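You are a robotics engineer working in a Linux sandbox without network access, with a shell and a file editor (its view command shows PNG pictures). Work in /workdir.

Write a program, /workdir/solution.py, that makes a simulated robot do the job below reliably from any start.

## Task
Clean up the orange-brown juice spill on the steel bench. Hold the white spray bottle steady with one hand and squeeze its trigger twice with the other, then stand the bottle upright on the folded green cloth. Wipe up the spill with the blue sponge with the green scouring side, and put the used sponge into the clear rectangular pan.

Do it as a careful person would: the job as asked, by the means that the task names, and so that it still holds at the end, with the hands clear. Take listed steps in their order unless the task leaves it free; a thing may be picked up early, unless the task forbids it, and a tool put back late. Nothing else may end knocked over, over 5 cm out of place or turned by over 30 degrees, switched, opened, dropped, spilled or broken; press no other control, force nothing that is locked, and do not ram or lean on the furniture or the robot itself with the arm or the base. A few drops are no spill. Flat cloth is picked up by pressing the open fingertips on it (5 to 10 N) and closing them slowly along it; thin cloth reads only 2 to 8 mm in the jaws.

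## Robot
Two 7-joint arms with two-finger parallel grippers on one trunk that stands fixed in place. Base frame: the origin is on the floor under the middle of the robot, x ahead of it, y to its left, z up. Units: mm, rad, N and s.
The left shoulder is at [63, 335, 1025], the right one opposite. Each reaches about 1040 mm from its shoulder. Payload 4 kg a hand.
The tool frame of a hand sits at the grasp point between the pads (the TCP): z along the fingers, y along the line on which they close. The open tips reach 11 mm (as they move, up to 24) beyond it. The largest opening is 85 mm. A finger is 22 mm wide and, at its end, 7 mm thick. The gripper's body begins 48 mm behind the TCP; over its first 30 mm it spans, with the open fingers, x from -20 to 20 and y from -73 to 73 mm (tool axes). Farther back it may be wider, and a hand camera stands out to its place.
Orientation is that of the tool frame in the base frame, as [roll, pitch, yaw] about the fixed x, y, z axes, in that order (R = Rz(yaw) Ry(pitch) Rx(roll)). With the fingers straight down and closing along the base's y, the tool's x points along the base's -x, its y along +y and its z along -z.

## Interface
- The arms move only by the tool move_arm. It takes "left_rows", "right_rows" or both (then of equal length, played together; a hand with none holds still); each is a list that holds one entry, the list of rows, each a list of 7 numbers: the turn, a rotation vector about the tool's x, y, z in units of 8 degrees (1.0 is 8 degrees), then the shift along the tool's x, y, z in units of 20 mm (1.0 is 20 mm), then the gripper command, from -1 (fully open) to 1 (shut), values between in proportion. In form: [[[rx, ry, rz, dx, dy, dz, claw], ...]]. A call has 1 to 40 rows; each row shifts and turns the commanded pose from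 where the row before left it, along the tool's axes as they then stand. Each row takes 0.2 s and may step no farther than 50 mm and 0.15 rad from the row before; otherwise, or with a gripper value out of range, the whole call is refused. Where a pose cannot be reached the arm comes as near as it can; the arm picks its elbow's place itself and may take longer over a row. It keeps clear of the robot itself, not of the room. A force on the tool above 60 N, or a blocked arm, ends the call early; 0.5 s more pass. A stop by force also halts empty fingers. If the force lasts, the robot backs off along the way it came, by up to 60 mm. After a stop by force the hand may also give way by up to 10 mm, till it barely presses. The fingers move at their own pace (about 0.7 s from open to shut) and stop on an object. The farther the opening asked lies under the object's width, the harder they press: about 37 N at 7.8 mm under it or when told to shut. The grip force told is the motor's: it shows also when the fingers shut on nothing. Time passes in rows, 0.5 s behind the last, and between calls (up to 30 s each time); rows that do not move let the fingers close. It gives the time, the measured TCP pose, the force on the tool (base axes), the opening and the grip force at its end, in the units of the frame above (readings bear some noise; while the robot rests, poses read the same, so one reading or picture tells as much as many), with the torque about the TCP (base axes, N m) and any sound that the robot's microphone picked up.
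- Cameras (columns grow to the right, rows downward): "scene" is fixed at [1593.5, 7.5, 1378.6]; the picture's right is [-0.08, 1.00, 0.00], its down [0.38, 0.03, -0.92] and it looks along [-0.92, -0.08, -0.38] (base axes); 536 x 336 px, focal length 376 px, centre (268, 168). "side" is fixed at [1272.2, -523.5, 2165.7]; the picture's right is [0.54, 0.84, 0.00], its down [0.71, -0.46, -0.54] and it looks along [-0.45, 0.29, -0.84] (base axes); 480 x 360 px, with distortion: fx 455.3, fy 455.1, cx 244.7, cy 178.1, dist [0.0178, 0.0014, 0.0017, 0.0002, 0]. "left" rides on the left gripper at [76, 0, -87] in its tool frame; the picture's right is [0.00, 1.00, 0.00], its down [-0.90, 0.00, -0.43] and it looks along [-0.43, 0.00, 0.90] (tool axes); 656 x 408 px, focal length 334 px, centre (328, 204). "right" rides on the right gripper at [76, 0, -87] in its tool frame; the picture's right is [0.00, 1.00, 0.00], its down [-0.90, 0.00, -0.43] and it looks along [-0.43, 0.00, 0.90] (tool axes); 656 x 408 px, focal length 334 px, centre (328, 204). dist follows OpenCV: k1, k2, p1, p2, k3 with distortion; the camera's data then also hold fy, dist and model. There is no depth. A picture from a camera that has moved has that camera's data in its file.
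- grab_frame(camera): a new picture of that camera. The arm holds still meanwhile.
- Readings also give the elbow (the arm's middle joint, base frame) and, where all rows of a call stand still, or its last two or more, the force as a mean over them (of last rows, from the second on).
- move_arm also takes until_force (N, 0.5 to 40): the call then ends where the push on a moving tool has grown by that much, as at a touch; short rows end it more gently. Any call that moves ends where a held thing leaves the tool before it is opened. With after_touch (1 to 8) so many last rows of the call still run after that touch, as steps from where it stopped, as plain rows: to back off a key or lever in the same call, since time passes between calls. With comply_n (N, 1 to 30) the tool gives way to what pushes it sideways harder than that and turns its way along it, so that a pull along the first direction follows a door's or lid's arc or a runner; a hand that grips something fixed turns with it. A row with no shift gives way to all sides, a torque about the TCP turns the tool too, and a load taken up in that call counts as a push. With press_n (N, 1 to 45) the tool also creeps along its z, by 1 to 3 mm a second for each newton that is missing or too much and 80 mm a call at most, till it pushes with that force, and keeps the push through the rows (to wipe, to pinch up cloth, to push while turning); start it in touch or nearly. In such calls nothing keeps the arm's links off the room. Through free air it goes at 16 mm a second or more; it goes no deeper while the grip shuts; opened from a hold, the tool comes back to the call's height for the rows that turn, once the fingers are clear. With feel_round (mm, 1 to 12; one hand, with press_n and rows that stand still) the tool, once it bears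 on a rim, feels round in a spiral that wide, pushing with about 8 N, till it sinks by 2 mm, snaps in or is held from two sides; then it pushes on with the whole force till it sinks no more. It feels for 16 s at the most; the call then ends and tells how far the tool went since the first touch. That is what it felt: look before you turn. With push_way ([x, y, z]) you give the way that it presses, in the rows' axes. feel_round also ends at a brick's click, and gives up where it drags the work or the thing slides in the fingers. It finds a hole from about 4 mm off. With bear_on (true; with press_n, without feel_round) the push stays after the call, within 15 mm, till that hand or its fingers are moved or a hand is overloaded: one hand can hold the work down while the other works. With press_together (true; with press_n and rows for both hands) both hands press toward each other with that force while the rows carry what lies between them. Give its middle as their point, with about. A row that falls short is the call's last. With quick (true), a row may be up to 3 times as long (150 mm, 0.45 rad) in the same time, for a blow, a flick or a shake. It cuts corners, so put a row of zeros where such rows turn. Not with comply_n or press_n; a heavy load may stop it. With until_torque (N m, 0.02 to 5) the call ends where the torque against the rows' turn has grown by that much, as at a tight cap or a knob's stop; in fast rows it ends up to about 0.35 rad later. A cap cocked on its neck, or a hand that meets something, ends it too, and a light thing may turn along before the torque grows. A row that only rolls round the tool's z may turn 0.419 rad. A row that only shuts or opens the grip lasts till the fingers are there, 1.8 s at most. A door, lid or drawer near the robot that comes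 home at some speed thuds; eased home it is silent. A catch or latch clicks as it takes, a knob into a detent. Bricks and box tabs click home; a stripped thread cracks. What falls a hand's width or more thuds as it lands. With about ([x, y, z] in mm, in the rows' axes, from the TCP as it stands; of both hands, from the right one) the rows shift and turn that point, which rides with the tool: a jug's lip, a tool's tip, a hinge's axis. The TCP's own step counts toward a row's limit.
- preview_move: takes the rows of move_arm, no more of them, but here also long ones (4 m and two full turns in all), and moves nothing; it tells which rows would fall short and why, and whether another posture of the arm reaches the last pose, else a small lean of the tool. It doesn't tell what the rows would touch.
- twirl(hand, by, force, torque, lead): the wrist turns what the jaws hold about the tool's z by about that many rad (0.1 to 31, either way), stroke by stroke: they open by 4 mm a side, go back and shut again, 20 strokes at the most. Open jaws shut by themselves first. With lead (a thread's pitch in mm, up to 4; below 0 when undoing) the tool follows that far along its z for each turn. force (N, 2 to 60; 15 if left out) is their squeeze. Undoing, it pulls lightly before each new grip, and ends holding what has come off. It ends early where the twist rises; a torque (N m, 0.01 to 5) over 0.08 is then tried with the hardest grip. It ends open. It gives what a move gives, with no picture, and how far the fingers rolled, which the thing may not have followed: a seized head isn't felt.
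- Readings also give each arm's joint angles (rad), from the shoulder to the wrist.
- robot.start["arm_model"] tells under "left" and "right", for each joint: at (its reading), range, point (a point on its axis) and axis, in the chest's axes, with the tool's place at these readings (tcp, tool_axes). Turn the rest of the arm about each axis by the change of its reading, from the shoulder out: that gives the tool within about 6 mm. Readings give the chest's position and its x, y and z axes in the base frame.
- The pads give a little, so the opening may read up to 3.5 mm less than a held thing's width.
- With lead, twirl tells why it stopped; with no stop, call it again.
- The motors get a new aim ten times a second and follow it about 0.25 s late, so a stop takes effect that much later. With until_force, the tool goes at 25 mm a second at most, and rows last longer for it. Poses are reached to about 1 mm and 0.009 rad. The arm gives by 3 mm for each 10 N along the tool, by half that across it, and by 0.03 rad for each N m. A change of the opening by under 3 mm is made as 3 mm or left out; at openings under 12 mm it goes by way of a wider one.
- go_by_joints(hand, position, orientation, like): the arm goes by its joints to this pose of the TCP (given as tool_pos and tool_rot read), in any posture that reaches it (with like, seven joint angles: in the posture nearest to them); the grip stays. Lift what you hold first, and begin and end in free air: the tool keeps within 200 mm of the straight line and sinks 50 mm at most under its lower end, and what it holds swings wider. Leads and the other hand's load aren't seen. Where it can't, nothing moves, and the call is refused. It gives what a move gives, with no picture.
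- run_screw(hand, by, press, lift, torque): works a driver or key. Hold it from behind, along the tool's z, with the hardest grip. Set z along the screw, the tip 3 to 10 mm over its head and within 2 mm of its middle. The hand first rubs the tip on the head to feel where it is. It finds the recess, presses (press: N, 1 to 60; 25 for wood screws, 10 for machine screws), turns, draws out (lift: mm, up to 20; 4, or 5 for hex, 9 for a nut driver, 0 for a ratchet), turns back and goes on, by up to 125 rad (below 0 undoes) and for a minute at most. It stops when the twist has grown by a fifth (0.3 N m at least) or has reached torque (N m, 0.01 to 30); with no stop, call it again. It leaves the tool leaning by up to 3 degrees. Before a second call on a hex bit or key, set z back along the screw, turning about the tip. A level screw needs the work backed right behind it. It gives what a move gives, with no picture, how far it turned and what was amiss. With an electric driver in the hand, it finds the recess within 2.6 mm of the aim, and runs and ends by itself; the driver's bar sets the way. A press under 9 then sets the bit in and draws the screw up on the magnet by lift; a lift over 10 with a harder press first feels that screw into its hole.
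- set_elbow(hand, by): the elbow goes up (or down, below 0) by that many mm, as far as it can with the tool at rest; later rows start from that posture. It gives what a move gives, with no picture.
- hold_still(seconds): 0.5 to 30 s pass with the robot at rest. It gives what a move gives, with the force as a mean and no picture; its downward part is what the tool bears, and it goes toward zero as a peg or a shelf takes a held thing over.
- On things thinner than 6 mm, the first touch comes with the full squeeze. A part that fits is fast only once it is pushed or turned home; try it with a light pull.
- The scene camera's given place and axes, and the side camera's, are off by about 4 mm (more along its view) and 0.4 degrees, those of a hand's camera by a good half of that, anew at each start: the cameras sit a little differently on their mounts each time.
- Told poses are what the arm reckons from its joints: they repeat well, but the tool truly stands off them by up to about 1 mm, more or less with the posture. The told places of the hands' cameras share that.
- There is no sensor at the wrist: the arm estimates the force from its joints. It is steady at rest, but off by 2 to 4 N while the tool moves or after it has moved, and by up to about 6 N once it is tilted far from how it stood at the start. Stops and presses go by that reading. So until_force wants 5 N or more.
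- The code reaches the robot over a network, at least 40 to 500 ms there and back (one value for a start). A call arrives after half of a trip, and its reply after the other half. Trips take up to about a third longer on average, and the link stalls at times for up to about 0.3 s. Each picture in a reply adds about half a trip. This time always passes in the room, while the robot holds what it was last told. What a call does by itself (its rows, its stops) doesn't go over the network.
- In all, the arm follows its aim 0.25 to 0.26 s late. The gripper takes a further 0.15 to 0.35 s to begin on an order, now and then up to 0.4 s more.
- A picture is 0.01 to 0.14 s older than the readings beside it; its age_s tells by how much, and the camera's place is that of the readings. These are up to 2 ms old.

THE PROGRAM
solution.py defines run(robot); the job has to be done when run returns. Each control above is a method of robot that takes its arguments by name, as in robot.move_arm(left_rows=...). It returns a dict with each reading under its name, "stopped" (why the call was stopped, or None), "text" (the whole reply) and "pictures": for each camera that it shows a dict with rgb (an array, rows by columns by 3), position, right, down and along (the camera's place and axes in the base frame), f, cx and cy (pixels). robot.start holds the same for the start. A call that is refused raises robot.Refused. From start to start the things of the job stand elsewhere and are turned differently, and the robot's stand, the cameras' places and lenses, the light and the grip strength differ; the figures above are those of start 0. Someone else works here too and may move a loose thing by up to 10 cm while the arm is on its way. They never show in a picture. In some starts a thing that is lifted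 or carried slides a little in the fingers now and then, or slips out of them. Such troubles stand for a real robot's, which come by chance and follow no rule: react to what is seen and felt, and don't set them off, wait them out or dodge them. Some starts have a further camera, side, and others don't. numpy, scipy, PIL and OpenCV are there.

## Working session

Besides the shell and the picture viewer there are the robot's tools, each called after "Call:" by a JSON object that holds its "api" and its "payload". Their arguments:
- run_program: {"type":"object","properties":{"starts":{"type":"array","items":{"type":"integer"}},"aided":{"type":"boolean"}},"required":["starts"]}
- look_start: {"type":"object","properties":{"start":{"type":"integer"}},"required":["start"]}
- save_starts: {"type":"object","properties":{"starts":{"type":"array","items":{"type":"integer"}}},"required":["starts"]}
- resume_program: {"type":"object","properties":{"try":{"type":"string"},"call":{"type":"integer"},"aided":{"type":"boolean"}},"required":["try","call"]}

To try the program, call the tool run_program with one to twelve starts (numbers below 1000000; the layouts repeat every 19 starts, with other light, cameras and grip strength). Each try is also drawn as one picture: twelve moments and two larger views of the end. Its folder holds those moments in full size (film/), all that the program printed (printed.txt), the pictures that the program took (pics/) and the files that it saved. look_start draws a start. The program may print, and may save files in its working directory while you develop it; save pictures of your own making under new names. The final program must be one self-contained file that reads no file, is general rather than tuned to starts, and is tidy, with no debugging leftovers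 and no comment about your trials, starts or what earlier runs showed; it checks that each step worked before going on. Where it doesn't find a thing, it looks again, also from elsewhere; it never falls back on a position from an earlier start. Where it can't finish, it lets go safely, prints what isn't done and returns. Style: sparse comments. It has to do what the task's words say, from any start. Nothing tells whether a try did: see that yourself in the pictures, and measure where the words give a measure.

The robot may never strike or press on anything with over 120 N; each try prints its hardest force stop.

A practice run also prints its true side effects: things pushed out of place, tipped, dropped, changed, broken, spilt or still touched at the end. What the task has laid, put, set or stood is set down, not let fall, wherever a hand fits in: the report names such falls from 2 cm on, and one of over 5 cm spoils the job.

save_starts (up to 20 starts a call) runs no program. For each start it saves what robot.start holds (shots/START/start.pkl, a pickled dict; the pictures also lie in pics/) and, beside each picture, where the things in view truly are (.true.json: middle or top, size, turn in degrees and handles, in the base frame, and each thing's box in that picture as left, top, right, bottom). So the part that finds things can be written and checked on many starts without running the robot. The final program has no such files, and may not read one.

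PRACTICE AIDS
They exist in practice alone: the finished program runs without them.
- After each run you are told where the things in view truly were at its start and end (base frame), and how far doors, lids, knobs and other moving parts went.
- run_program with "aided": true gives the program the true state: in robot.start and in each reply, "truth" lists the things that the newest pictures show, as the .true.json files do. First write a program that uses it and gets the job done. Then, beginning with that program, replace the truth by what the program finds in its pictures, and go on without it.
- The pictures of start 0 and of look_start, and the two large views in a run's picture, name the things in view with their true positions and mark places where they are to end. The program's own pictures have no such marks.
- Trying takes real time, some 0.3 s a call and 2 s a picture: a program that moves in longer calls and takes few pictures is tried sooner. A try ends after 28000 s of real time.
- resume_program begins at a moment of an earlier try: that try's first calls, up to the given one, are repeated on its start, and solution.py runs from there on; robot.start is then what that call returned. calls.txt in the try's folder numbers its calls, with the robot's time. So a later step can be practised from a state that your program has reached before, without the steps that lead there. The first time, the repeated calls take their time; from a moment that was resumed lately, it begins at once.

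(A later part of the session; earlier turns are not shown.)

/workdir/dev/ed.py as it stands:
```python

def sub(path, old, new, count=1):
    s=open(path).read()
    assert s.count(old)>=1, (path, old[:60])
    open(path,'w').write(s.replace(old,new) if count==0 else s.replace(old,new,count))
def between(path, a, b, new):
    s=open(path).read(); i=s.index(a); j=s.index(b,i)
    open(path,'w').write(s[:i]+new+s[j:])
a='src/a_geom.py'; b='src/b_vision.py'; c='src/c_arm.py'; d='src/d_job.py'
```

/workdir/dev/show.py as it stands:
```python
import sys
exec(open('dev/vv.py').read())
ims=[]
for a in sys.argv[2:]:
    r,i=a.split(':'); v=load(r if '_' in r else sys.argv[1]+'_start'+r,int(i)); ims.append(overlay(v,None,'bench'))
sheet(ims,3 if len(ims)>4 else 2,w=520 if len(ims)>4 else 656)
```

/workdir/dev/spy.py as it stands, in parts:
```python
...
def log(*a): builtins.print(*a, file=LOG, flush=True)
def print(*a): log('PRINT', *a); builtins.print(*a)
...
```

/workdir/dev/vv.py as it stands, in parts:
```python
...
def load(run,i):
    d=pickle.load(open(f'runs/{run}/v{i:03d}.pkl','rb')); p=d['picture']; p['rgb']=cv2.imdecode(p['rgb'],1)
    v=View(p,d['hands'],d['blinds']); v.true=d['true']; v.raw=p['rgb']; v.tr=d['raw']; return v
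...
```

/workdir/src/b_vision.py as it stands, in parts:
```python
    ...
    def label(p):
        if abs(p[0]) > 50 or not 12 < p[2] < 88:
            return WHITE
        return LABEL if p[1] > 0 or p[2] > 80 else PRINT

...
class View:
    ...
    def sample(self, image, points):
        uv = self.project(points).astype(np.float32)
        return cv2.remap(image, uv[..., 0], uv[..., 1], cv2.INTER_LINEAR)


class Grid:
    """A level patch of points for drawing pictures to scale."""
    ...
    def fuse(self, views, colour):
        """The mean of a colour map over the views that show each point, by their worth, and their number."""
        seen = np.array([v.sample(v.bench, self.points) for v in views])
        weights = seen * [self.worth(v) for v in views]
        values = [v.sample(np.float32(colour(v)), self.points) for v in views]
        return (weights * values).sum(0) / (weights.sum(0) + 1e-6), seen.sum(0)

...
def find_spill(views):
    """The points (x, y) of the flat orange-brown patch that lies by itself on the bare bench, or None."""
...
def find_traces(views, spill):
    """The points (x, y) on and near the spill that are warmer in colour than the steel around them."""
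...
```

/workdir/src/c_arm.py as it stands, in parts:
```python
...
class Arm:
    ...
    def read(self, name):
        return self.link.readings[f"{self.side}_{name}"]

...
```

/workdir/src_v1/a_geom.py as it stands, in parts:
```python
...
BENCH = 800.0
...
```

```bash
cd /workdir; cat > dev/lg.sh <<'E'
#!/bin/sh
# usage: lg.sh run from to
sed -n "$2,$3p" /workdir/runs/$1/log.txt | grep -v "^  [0-9]* t[0-9.]* go [lr] [^|]*$" | sed 's/ ([0-9.]*s)//; s/    SEE /  S /; s/\. /  /g; s/  */ /g' | cut -c1-150
E
chmod +x dev/lg.sh; dev/lg.sh 013_start0 10 62; echo ======; dev/lg.sh 013_start2 10 120
```

```text
 S find_pan pan v[0, 1, 2, 3] q0.48 at [ 673 -493 800.] 146 err 4.1 -1.5
 S find_sponge sponge v[0, 1, 2, 3] q0.64 at [660 169 800.] 172 err 2.8 0.8
 S spill (array([1069.2, 472.6]), array([124., 66.]))
> plan_spraying
 plan cost None
> plan_turning
 plan cost 0.9
> take left bottle
 13 t40.3 mo1 l [ 470 380 1199] F[-3 0 2] w85.2 g0.0 
 S refit_bottle bottle v[4, 5] q0.47 at [618.5 19.5 800 ] -106 err 1.4 -0.0
 S refit_bottle bottle v[0, 1, 2, 3, 4, 5] q0.37 at [619 19.5 800 ] -106 err 1.1 0.5
 17 t46.7 mo5 l [648 123 924] F[-3 0 3] w85.2 g0.1 
 S refit_bottle bottle v[6, 7] q0.54 at [619 23.5 800 ] -105 err 5.1 1.5
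 S refit_bottle bottle v[0, 1, 2, 3, 4, 5, 6, 7] q0.39 at [619 19.5 800 ] -105 err 1.1 1.0
 20 t49.7 mo7 l [622 35 885] F[-2 -1 1] w85.2 g0.0 
 21 t51.9 mo1 l [623 36 885] F[ 0 -1 0] w56.5 g37.0 
 22 t53.2 mo3 l [622 35 934] F[-2 -1 -8] w56.5 g36.3 | bottle [617 17 985] y74 t0 lev1489 
> shift_to left
 23 t54.3 mo2 l [624 35 935] F[-2 0 -8] w56.5 g36.8 | bottle [619 17 985] y74 t0 lev1492 
> set_down left
 24 t58.0 mo15 l [624 34 885] F[ 0 0 -3] w56.5 g36.6 | bottle [619 16 935] y74 t0 lev1507 row 15 (left hand): TOUCH
> let_go left
 25 t59.8 mo1 l [624 34 885] F[-1 1 2] w84.8 g0.1 lev1507 
 26 t62.7 mo11 l [651 133 998] F[-4 -1 1] w84.8 g0.1 
 S refit_bottle bottle v[8, 9] q0.46 at [618.2 19.6 800 ] -105 err 2.4 1.0
 S refit_bottle bottle v[8, 9] q0.47 at [618.2 19.1 800 ] -106 err 2.0 0.5
 29 t66.6 mo11 l [ 470 380 1200] F[-3 -2 0] w84.8 g0.1 
> plan_spraying
 plan cost None
> plan_turning
 plan cost 1.1
 30 t68.2 mo1 r [ 470 -380 1200] F[ 0 -2 2] w0.0 g28.5 
> take left bottle
 31 t69.0 mo1 l [ 470 379 1200] F[-2 -2 0] w84.8 g0.0 
 S refit_bottle bottle v[10, 11] q0.47 at [618.2 19.6 800 ] -106 err 2.4 0.5
 S refit_bottle bottle v[8, 9, 10, 11] q0.49 at [617.7 18.1 800 ] -106 err 1.8 0.5
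 35 t74.7 mo5 l [646 122 923] F[-3 -1 1] w84.8 g0.1 
 S refit_bottle bottle v[12, 13] q0.56 at [619.7 26.6 800 ] -105 err 9.1 1.5
 S refit_bottle bottle v[8, 9, 10, 11, 12, 13] q0.44 at [618.7 21.6 800 ] -105 err 4.2 1.0
 38 t77.9 mo7 l [623 37 886] F[-3 -1 0] w84.8 g0.0 
 39 t80.1 mo1 l [623 38 886] F[-1 -1 1] w56.0 g36.7 | bottle [617 17 935] y74 t0 
 40 t81.5 mo3 l [623 38 935] F[-3 0 -6] w56.0 g36.4 | bottle [617 17 984] y73 t0 lev1488 
> shift_to left
 41 t82.8 mo2 l [622 34 935] F[-2 0 -6] w56.0 g36.5 | bottle [617 13 985] y74 t0 lev1483 
> set_down left
 42 t86.6 mo16 l [623 35 886] F[-3 -2 -2] w56.0 g36.9 | bottle [617 14 935] y73 t0 lev1502 row 16 (left hand): TOUCH
> let_go left
 43 t88.1 mo1 l [623 35 886] F[-3 -1 2] w85.2 g0.1 lev1502 
 44 t90.9 mo11 l [649 132 998] F[-3 -2 0] w85.2 g0.1 
======
 S find_cloth cloth v[0, 1, 2, 3] q0.76 at [682 477 800.] 15 err 2.0 -0.0
 S find_pan pan v[0, 1, 2, 3] q0.44 at [ 768 -457 800.] 0 err 5.1 0.0
 S find_sponge sponge v[0, 1, 2, 3] q0.69 at [839 -32 800.] 110 err 5.8 0.7
 S spill (array([ 745.2, -219.8]), array([76., 86.]))
> plan_spraying
 plan cost None
> plan_turning
 plan cost 1.3
> take right bottle
 13 t44.1 mo1 r [ 470 -380 1201] F[-2 0 -1] w84.8 g0.1 
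 S refit_bottle bottle v[4, 5] q0.20 at [649.5 -55.5 800 ] 66 err 0.2 0.5
 S find_bottle bottle v[4, 5] q0.20 at [649.5 -54 800 ] 65 err 1.4 0.0
 S refit_bottle bottle v[0, 1, 2, 3, 4, 5] q0.20 at [651 -55 800.] 65 err 1.7 0.0
 17 t51.5 mo10 r [ 606 -153 924] F[-2 -1 0] w84.8 g0.1 
 S refit_bottle bottle v[6, 7] q0.27 at [650 -55.5 800 ] 66 err 0.6 1.5
 S find_bottle bottle v[6, 7] q0.26 at [650 -56 800.] 65 err 0.9 0.0
 S refit_bottle bottle v[0, 1, 2, 3, 4, 5, 6, 7] q0.21 at [650 -55.5 800 ] 66 err 0.6 0.5
 20 t55.2 mo7 r [644 -70 885] F[-3 -1 1] w84.8 g0.0 
 21 t57.3 mo1 r [644 -70 885] F[-4 0 0] w56.3 g31.9 
 22 t58.6 mo3 r [644 -70 934] F[-2 0 -8] w56.3 g31.7 | bottle [651 -54 984] y-115 t0 lev1063 
> shift_to right
 23 t61.0 mo8 r [714 49 937] F[-2 -1 -8] w56.3 g32.0 | bottle [726 61 986] y-136 t0 lev1334 
> set_down right
 24 t65.0 mo16 r [714 49 885] F[-1 0 -4] w56.3 g31.6 | bottle [726 61 935] y-136 t0 lev1351 row 16 (right hand): TOUCH
> let_go right
 25 t66.3 mo1 r [714 49 885] F[-2 0 0] w84.8 g0.1 lev1352 
 26 t69.8 mo14 r [ 623 -43 1060] F[-2 0 0] w85.1 g0.2 
 S refit_bottle bottle v[8, 9] q0.29 at [725.1 60.6 800 ] 45 err 0.6 0.9
 S find_bottle bottle v[8, 9] q0.29 at [725.6 60.6 800 ] 44 err 0.9 0.0
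 S refit_bottle bottle v[8, 9] q0.27 at [725.1 60.6 800 ] 43 err 0.6 -1.1
 29 t74.5 mo12 r [ 470 -380 1200] F[-2 1 -2] w84.8 g0.0 
> plan_spraying
 plan cost 4.2
 30 t76.6 mo1 r [ 470 -380 1200] F[-2 1 -2] w85.1 g0.0 
> take left bottle
 31 t78.5 mo1 l [ 470 380 1200] F[0 1 0] w85.1 g0.0 
 S refit_bottle bottle v[10, 11] q0.02 at [725.6 62.1 800 ] 46 err 2.2 1.9
 S find_bottle bottle v[10, 11] q0.04 at [725.6 61.6 800 ] 46 err 1.7 2.0
 S refit_bottle bottle v[8, 9, 10, 11] q0.20 at [725.1 60.6 800 ] 45 err 0.6 1.0
 37 t94.8 mo10 l [647 -18 912] F[0 0 0] w85.1 g0.1 
 S refit_bottle bottle v[12, 13] q-0.07 at [724.1 60.6 800 ] 44 err 1.0 0.5
 S find_bottle bottle v[12, 13] q0.05 at [732.6 70.1 800 ] 44 err 12.7 -0.5
PRINT Trouble: the bottle is not where it was.
> free_hands
 40 t96.8 mo1 l [647 -18 912] F[-1 0 0] w85.1 g0.0 
 41 t99.7 mo11 l [ 572 -93 1011] F[-2 0 1] w85.1 g0.0 
> survey
 45 t111.2 mo1 l [ 650 280 1200] F[-1 0 1] w0.0 g25.5 
 46 t114.5 mo13 r [ 651 -280 1199] F[-2 0 1] w85.1 g0.0 
 47 t117.0 mo1 r [ 650 -280 1200] F[-2 -1 1] w0.0 g26.0 
 52 t130.2 mo12 r [ 469 -380 1200] F[-2 -1 0] w0.0 g25.5 
 S find_bottle bottle v[14, 15, 16, 17] q0.38 at [725.5 61 800 ] 46 err 1.2 2.5
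 S find_cloth cloth v[14, 15, 16, 17] q0.76 at [680 478 800.] 15 err 1.0 -0.0
 S find_pan pan v[14, 15, 16, 17] q0.45 at [ 768 -457 800.] 2 err 5.1 1.5
 S find_sponge sponge v[14, 15, 16, 17] q0.71 at [841 -31 800.] 108 err 8.1 -0.8
> plan_spraying
 plan cost 4.9
 55 t137.5 mo3 r [ 470 -380 1200] F[-2 0 -1] w0.0 g25.6 
> take left bottle
 56 t139.4 mo1 l [ 470 380 1200] F[0 1 1] w84.8 g0.1 
 !! refused go_by_joints was refused: it found no way there; nothing moved
 !! refused go_by_joints was refused: it found no way there; nothing moved
 S refit_bottle bottle v[18, 19] q0.28 at [726.5 63 800 ] 45 err 3.4 1.5
 S find_bottle bottle v[18, 19] q0.29 at [727 62.5 800 ] 45 err 3.3 1.0
 S refit_bottle bottle v[14, 15, 16, 17, 18, 19] q0.35 at [725 60.5 800 ] 45 err 0.5 1.0
 68 t159.6 mo5 l [647 -17 911] F[-2 0 1] w84.8 g0.1 
 S refit_bottle bottle v[20, 21] q-0.04 at [725 62.5 800 ] 45 err 2.5 1.0
 S find_bottle bottle v[20, 21] q-0.16 at [718 52.5 800 ] 48 err 10.2 4.0
 S refit_bottle bottle v[14, 15, 16, 17, 18, 19, 20, 21] q0.32 at [725 61 800.] 45 err 1.0 1.0
 71 t163.2 mo7 l [715 50 885] F[-2 0 1] w84.8 g0.0 
 72 t165.9 mo1 l [715 50 885] F[-2 0 -1] w56.3 g31.6 
 73 t167.2 mo3 l [716 51 935] F[-2 -1 -7] w56.3 g31.7 | bottle [727 62 985] y-136 t0 lev1696 
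> spray
 74 t176.0 mo40 l [706 218 950] F[ 0 1 -9] w56.3 g32.3 | bottle [709 183 991] y95 t23 lev1617 
 75 t178.1 mo6 l [709 185 959] F[-1 1 -7] w56.3 g31.7 | bottle [714 134 979] y94 t50 lev1623 
 76 t180.0 mo1 r [ 470 -380 1200] F[-2 0 0] w84.8 g0.1 | bottle [714 121 929] y-77 t96 
 !! refused go_by_joints was refused: it found no way there; nothing moved
 !! refused go_by_joints was refused: it found no way there; nothing moved
 S refit_bottle bottle v[22] q-0.86 at [702.8 248.7 877.1] -85 err 261.7 -7.9
PRINT Trouble: the bottle does not sit in the hand as it should.
> free_hands
 87 t199.0 mo1 r [ 549 70 1024] F[-2 0 0] w84.8 g0.0 
 88 t201.7 mo10 r [ 439 60 1094] F[-1 0 -2] w84.8 g0.0 
 91 t217.8 mo12 l [704 249 974] F[-1 3 -8] w56.3 g31.7 | bottle [709 183 999] y94 t51 lev1627 
> shift_to left
```

```bash
cd /workdir && dev/lg.sh 013_start2 120 140; grep -h "SEE spill" runs/013*/log.txt | uniq -c | cut -c1-100 | head -20; for s in 3 4 5 7 8 9; do echo "== $s"; grep -e "plan cost" -e "> take" -e PRINT -e "> let_go" -e "> spray" runs/013_start$s/log.txt | head -16 | tr -d '\n' | sed 's/  */ /g; s/plan cost/c/g' | cut -c1-420; echo; done; python3 dev/show.py 013 2:10 2:11 2:12 2:13 0:0 0:1
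```

```text
> shift_to left
 92 t219.4 mo4 l [684 194 974] F[-1 2 -9] w56.3 g32.2 | bottle [689 128 999] y94 t51 lev1564 
> set_down left
 93 t224.6 mo25 l [684 194 897] F[-1 2 -5] w56.3 g32.0 | bottle [689 129 921] y94 t51 lev1588 row 23 (left hand): TOUCH
> let_go left
 94 t227.1 mo1 l [683 194 895] F[-1 2 0] w85.1 g0.4 | bottle [684 67 853] y180 t89 lev1589 
 95 t230.6 mo14 l [ 671 330 1052] F[-1 2 -1] w85.1 g0.0 | bottle [ 382 -195 27] y129 t91 heard: thud, thud 
 96 t230.6 gr l [ 671 330 1052] F[-1 2 -1] w85.1 g0.0 | bottle [ 381 -194 28] y129 t91 
 97 t230.6 gr r [ 470 -380 1200] F[-1 -1 -1] w84.8 g0.1 | bottle [ 382 -195 27] y129 t91 
 S refit_bottle bottle v[23, 24] q-0.74 at [688.6 180.5 820 ] -85 err 476.0 146.1
 S find_bottle bottle v[23, 24] q-0.14 at [563.6 78.5 800 ] -103 err 315.4 128.0
PRINT Trouble: the bottle is not where it was.
> free_hands
 98 t232.9 mo1 l [ 671 330 1051] F[-1 2 0] w85.1 g0.0 
 99 t236.1 mo10 l [ 662 436 1150] F[-1 2 -1] w85.1 g0.1 
> survey
 103 t251.2 mo1 l [ 650 280 1199] F[0 0 1] w0.0 g19.8 
      1     SEE spill (array([1069.2,  472.6]), array([124.,  66.]))
      1     SEE spill (array([ 786.6, -223.1]), array([76., 90.]))
      1     SEE spill (array([ 745.2, -219.8]), array([76., 86.]))
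      1     SEE spill (array([1105.6,  642.6]), array([ 78., 106.]))
      1     SEE spill (array([1063. ,  472.9]), array([122.,  62.]))
      1     SEE spill (array([1111.4,  648.1]), array([ 78., 118.]))
      1     SEE spill (array([ 739.7, -220.5]), array([80., 88.]))
      1     SEE spill (array([1075.8,  471.5]), array([122.,  64.]))
      1     SEE spill (array([1015.5,  423.9]), array([118.,  66.]))
      1     SEE spill (array([1119.3, -736.5]), array([ 64., 310.]))
== 3
 c None c 2.7> take right bottle c None c 4.1> take right bottle c None c 2.0> take right bottle c None c 4.2> take right bottle c None c 2.0> take right bottle c None

== 4
 c None c 7.5> take left bottle> let_go left c None c 3.7> take right bottle> let_go right c None c 2.1> take left bottle> let_go left c None c 1.3> take left bottle> let_go left

== 5
 c None c 8.7> take left bottle> let_go left c None c 8.8> take left bottle> let_go left c None c 8.7> take left bottle> let_go left c None c 8.7> take left bottle> let_go left

== 7
 c None c 1.3> take right bottle> let_go right c None c 0.6> take left bottle> let_go left c None c 1.0> take right bottle> let_go right c None c 0.6> take left bottlePRINT Trouble: the bottle is not in the hand.

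== 8
 c None c 3.5> take right bottlePRINT Trouble: the bottle is not in the hand. c None c 3.4> take right bottlePRINT Trouble: the bottle is not in the hand. c None c 5.6> take right bottle> let_go right c None c 1.3> take right bottle> let_go right

== 9
 c None c 1.8> take right bottlePRINT Trouble: the bottle is not in the hand. c None c 2.3> take right bottle> let_go right c None c 1.9> take right bottle> let_go right c None c 1.7> take right bottle> let_go right
```

View /workdir/dev/m1.png

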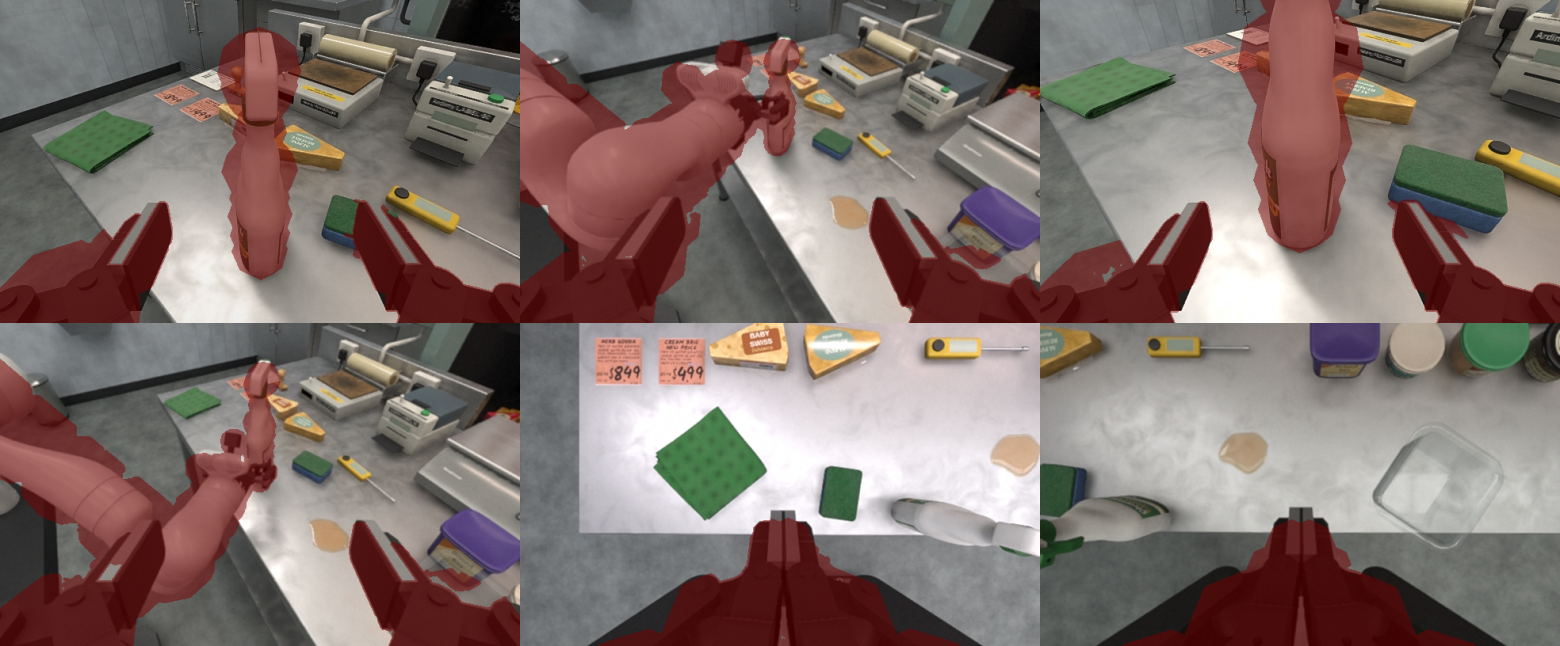

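```bash
cd /workdir && python3 - <<'E'
exec(open('dev/ed.py').read())
between(b,'def find_spill(','def find_traces(','''def find_spill(views):
    """The points (x, y) of the orange-brown patch that lies flat and by itself on the bare bench, or None."""
    grid = Grid((520, 960), (-700, 700), BENCH + 1, 2)
    juice, seen = grid.fuse(views, lambda v: v.juice)
    plain, _ = grid.fuse(views, lambda v: v.plain)
    votes = sum(v.sample(np.float32(v.juice) * v.bench, grid.points) > 0.2 for v in views)
    mask = ndimage.binary_fill_holes(ndimage.binary_closing((juice > 0.4) & (seen > 0.9), iterations=2))
    labels, count = ndimage.label(ndimage.binary_opening(mask, iterations=2))
    best = (0.55, None)
    for k in range(1, count + 1):
        patch = labels == k
        area = patch.sum() * grid.step ** 2
        if 1000 < area < 25000 and (votes[patch] > 1).mean() > 0.5:
            away = ndimage.distance_transform_edt(~patch) * grid.step
            around = (away > 8) & (away < 24)
            alone = plain[around].mean() * (votes[around] == 0).mean()
            score = alone ** 2 * juice[patch].mean() ** 0.5 * min(1, area / 2500)
            if DEBUG: print('  ', grid.points[patch][:, :2].mean(0).round(), area, np.round([score, plain[around].mean(), (votes[around] == 0).mean(), juice[patch].mean(), (votes[patch] > 1).mean()], 2).tolist())
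            if score > best[0]:
                best = (score, grid.points[patch][:, :2])
    return best[1]


''')
E
cat > dev/evs.py <<'E'
import sys
exec(open('dev/vv.py').read()); DEBUG=1
SP=pickle.load(open('dev/spills.pkl','rb')) if os.path.exists('dev/spills.pkl') else {}
for g in sys.argv[1:]:
  for p in sorted(glob.glob(f'runs/{g}*/finds.pkl')):
    r=p.split('/')[1]; print(r); s=find_spill([load(r,i) for i in range(4)])
    if s is not None: SP[int(r.split('start')[1])%19]=s.mean(0)
pickle.dump(SP,open('dev/spills.pkl','wb'))
E
python3 dev/evs.py 013 012_start13; python3 -c "
import pickle;print(pickle.load(open('runs/013_start2/v022.pkl','rb'))['raw']['bottle'])"; grep -h -A22 "> spray" runs/012_start0/log.txt runs/013_start6/log.txt | grep "| bottle" | cut -c1-130; dev/lg.sh 013_start6 1 400 | grep -B14 -A22 "sponge is not"
```

```text
013_start0
   [ 740. -173.] 4544 [0.86, 0.99, 0.99, 0.79, 0.99]
   [919. 169.] 4636 [0.32, 0.94, 0.64, 0.78, 0.99]
   [ 915. -585.] 1972 [0.07, 0.69, 0.45, 0.8, 0.99]
   [ 897. -355.] 1424 [0.05, 0.61, 0.51, 0.72, 0.67]
   [929. 337.] 7336 [0.32, 0.86, 0.68, 0.88, 0.96]
013_start1
   [ 787. -223.] 5160 [0.9, 1.0, 0.97, 0.93, 1.0]
013_start2
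   [ 745. -220.] 4928 [0.92, 1.0, 1.0, 0.85, 0.92]
   [922. 125.] 4424 [0.26, 0.91, 0.61, 0.72, 0.99]
   [932. 287.] 6920 [0.36, 0.86, 0.73, 0.84, 0.94]
013_start3
   [ 738. -118.] 4688 [0.87, 1.0, 1.0, 0.76, 1.0]
   [920. 223.] 4632 [0.32, 0.93, 0.64, 0.81, 0.95]
   [ 909. -533.] 1248 [0.09, 0.71, 0.62, 0.8, 0.95]
   [929. 390.] 7292 [0.27, 0.82, 0.66, 0.86, 0.98]
013_start4
   [ 742. -175.] 4908 [0.72, 0.99, 0.92, 0.76, 0.93]
   [918. 171.] 5084 [0.31, 0.93, 0.64, 0.75, 1.0]
   [ 916. -597.] 1820 [0.02, 0.69, 0.28, 0.83, 0.99]
   [ 900. -364.] 1456 [0.05, 0.6, 0.53, 0.76, 0.8]
   [926. 338.] 7892 [0.34, 0.86, 0.71, 0.83, 0.91]
013_start5
   [ 739. -123.] 4532 [0.87, 1.0, 1.0, 0.77, 1.0]
   [921. 224.] 4440 [0.34, 0.94, 0.65, 0.84, 0.97]
   [ 899. -301.] 1404 [0.06, 0.64, 0.57, 0.71, 0.54]
   [ 919. -534.] 1428 [0.13, 0.72, 0.71, 0.77, 0.99]
   [930. 390.] 7096 [0.28, 0.83, 0.68, 0.77, 0.92]
013_start6
   [ 740. -220.] 5152 [0.93, 0.99, 1.0, 0.91, 1.0]
   [921. 121.] 4696 [0.32, 0.92, 0.66, 0.75, 0.99]
   [ 898. -407.] 1440 [0.05, 0.59, 0.55, 0.75, 0.68]
   [931. 285.] 7068 [0.28, 0.86, 0.63, 0.9, 1.0]
013_start7
   [ 740. -178.] 4916 [0.85, 0.99, 0.98, 0.82, 1.0]
   [921. 169.] 4560 [0.34, 0.94, 0.65, 0.81, 0.98]
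   [ 914. -588.] 2080 [0.08, 0.68, 0.49, 0.8, 0.98]
   [932. 337.] 6820 [0.33, 0.85, 0.7, 0.87, 0.97]
013_start8
   [ 688. -223.] 4848 [0.79, 1.0, 0.96, 0.76, 0.94]
   [887. 126.] 9676 [0.15, 0.92, 0.49, 0.56, 0.85]
   [ 870. -643.] 2092 [0.19, 0.7, 0.71, 0.84, 0.76]
   [890. 278.] 10700 [0.12, 0.86, 0.43, 0.85, 0.94]
013_start9
   [ 690. -171.] 4612 [0.83, 1.0, 1.0, 0.7, 1.0]
   [886. 178.] 9596 [0.19, 0.93, 0.53, 0.56, 0.85]
   [ 864. -586.] 1572 [0.13, 0.69, 0.69, 0.81, 0.99]
   [889. 331.] 10040 [0.12, 0.83, 0.43, 0.85, 0.95]
012_start13
   [ 737. -223.] 4856 [0.86, 0.98, 0.98, 0.85, 1.0]
   [920. 120.] 4744 [0.32, 0.92, 0.66, 0.77, 0.99]
   [ 892. -406.] 1224 [0.05, 0.59, 0.6, 0.71, 0.51]
   [932. 284.] 6948 [0.27, 0.86, 0.62, 0.88, 1.0]
{'name': 'spray bottle', 'centre': [714.0, 121.0, 929.0], 'size': [111.0, 58.0, 270.0], 'yaw': -77.0, 'tilt': 96, 'foot_top_z': [860.0, 999.0]}
  23 t58.8 mo26 l [706 232 958] F[-1 -1 -7] w56.5 g36.3 | bottle [710.0, 185.0, 981.0] y92.0 t45 lev1582 
  35 t84.4 mo12 r [ 712  135 1023] F[-7  1  0] w49.2 g33.3 | bottle [711.0, 184.0, 981.0] y92.0 t43 heard: click 
  36 t85.8 mo1 r [ 715  132 1021] F[-3 -2  2] w76.5 g0.0 | bottle [710.0, 186.0, 981.0] y92.0 t43 
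  37 t90.3 mo12 r [ 712  134 1022] F[-7  1  1] w48.8 g32.3 | bottle [711.0, 183.0, 981.0] y92.0 t43 heard: click 
  38 t91.8 mo1 r [ 714  132 1021] F[-3 -2  2] w76.0 g0.0 | bottle [710.0, 185.0, 981.0] y92.0 t44 
  67 t164.7 mo40 l [701 218 949] F[ 1 -2 -6] w56.4 g39.3 | bottle [705 181 988] y95 t22 lev1604 
  68 t167.3 mo6 l [704 186 957] F[ 1 -2 -4] w56.4 g38.4 | bottle [709 138 979] y95 t45 lev1607 
  81 t195.4 mo1 r [ 710   90 1022] F[-3  3 -6] w76.0 g0.0 | bottle [709 138 980] y95 t44 
  83 t202.8 mo1 r [ 711   90 1022] F[-2  3 -6] w76.0 g0.0 | bottle [709 139 981] y94 t42 
 93 t223.5 mo10 l [716 443 906] F[ 2 -3 -1] w56.4 g38.9 | bottle [730 429 955] y134 t0 lev1535 row 10 (left hand): TOUCH
> let_go left
 94 t226.1 mo1 l [716 443 906] F[ 1 -3 2] w84.8 g0.2 lev1534 
 95 t229.8 mo14 l [ 620 539 1066] F[ 0 -4 2] w84.8 g0.0 
 S refit_bottle bottle v[24, 25] q0.45 at [725.9 430.7 820 ] -45 err 3.1 1.4
 S refit_bottle bottle v[24, 25] q0.44 at [725.4 431.2 820 ] -45 err 3.6 1.4
 S find_cloth cloth v[26, 27] q0.76 at [721 437 800.] 12 err 4.0 1.0
 100 t236.2 mo15 r [ 470 -380 1200] F[-1 1 -5] w84.8 g0.2 
 101 t238.6 mo8 l [ 470 380 1200] F[ 1 -4 2] w84.8 g0.0 
> plan_wiping
 plan cost 4.4
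> take right sponge
 103 t243.6 mo1 r [ 470 -380 1199] F[-1 1 -5] w84.8 g0.2 
 S find_sponge sponge v[28, 29] q0.17 at [ 738 -301 800.] 132 err 220.7 59.6
PRINT Trouble: the sponge is not where it was.
> free_hands
 107 t250.1 mo1 r [ 707 -116 962] F[ 0 0 -2] w84.8 g0.1 
 108 t253.1 mo11 r [ 688 -175 1123] F[-2 0 -2] w84.8 g0.0 
> survey
 112 t266.7 mo1 l [ 650 280 1200] F[ 2 -1 2] w0.0 g30.2 
 113 t270.1 mo13 r [ 650 -279 1200] F[-1 -1 -2] w84.8 g0.1 
 114 t272.1 mo1 r [ 650 -279 1200] F[-1 0 -1] w0.0 g28.1 
 117 t276.6 mo12 l [ 470 381 1201] F[ 0 -5 2] w0.0 g30.6 
 118 t280.3 mo12 r [ 470 -380 1200] F[-4 2 -5] w0.0 g28.5 
 S find_bottle bottle v[30, 31, 32, 33] q0.44 at [728 432.5 820 ] -44 err 1.7 1.5
 S find_cloth cloth v[30, 31, 32, 33] q0.68 at [724 440 800.] 10 err 3.2 -0.5
 S find_pan pan v[30, 31, 32, 33] q0.47 at [ 743 -566 800.] 108 err 2.0 0.0
 S find_sponge sponge v[30, 31, 32, 33] q0.48 at [765 455 800.] 68 err 537.9 -4.9
> plan_wiping
 plan cost None
> plan_fetching
 plan cost None
PRINT Trouble: the sponge is out of reach.
> free_hands
> survey
 121 t290.0 mo12 l [ 650 279 1199] F[1 1 2] w0.0 g30.4 
 122 t293.7 mo12 r [ 650 -280 1200] F[-2 0 0] w0.0 g28.6 
```

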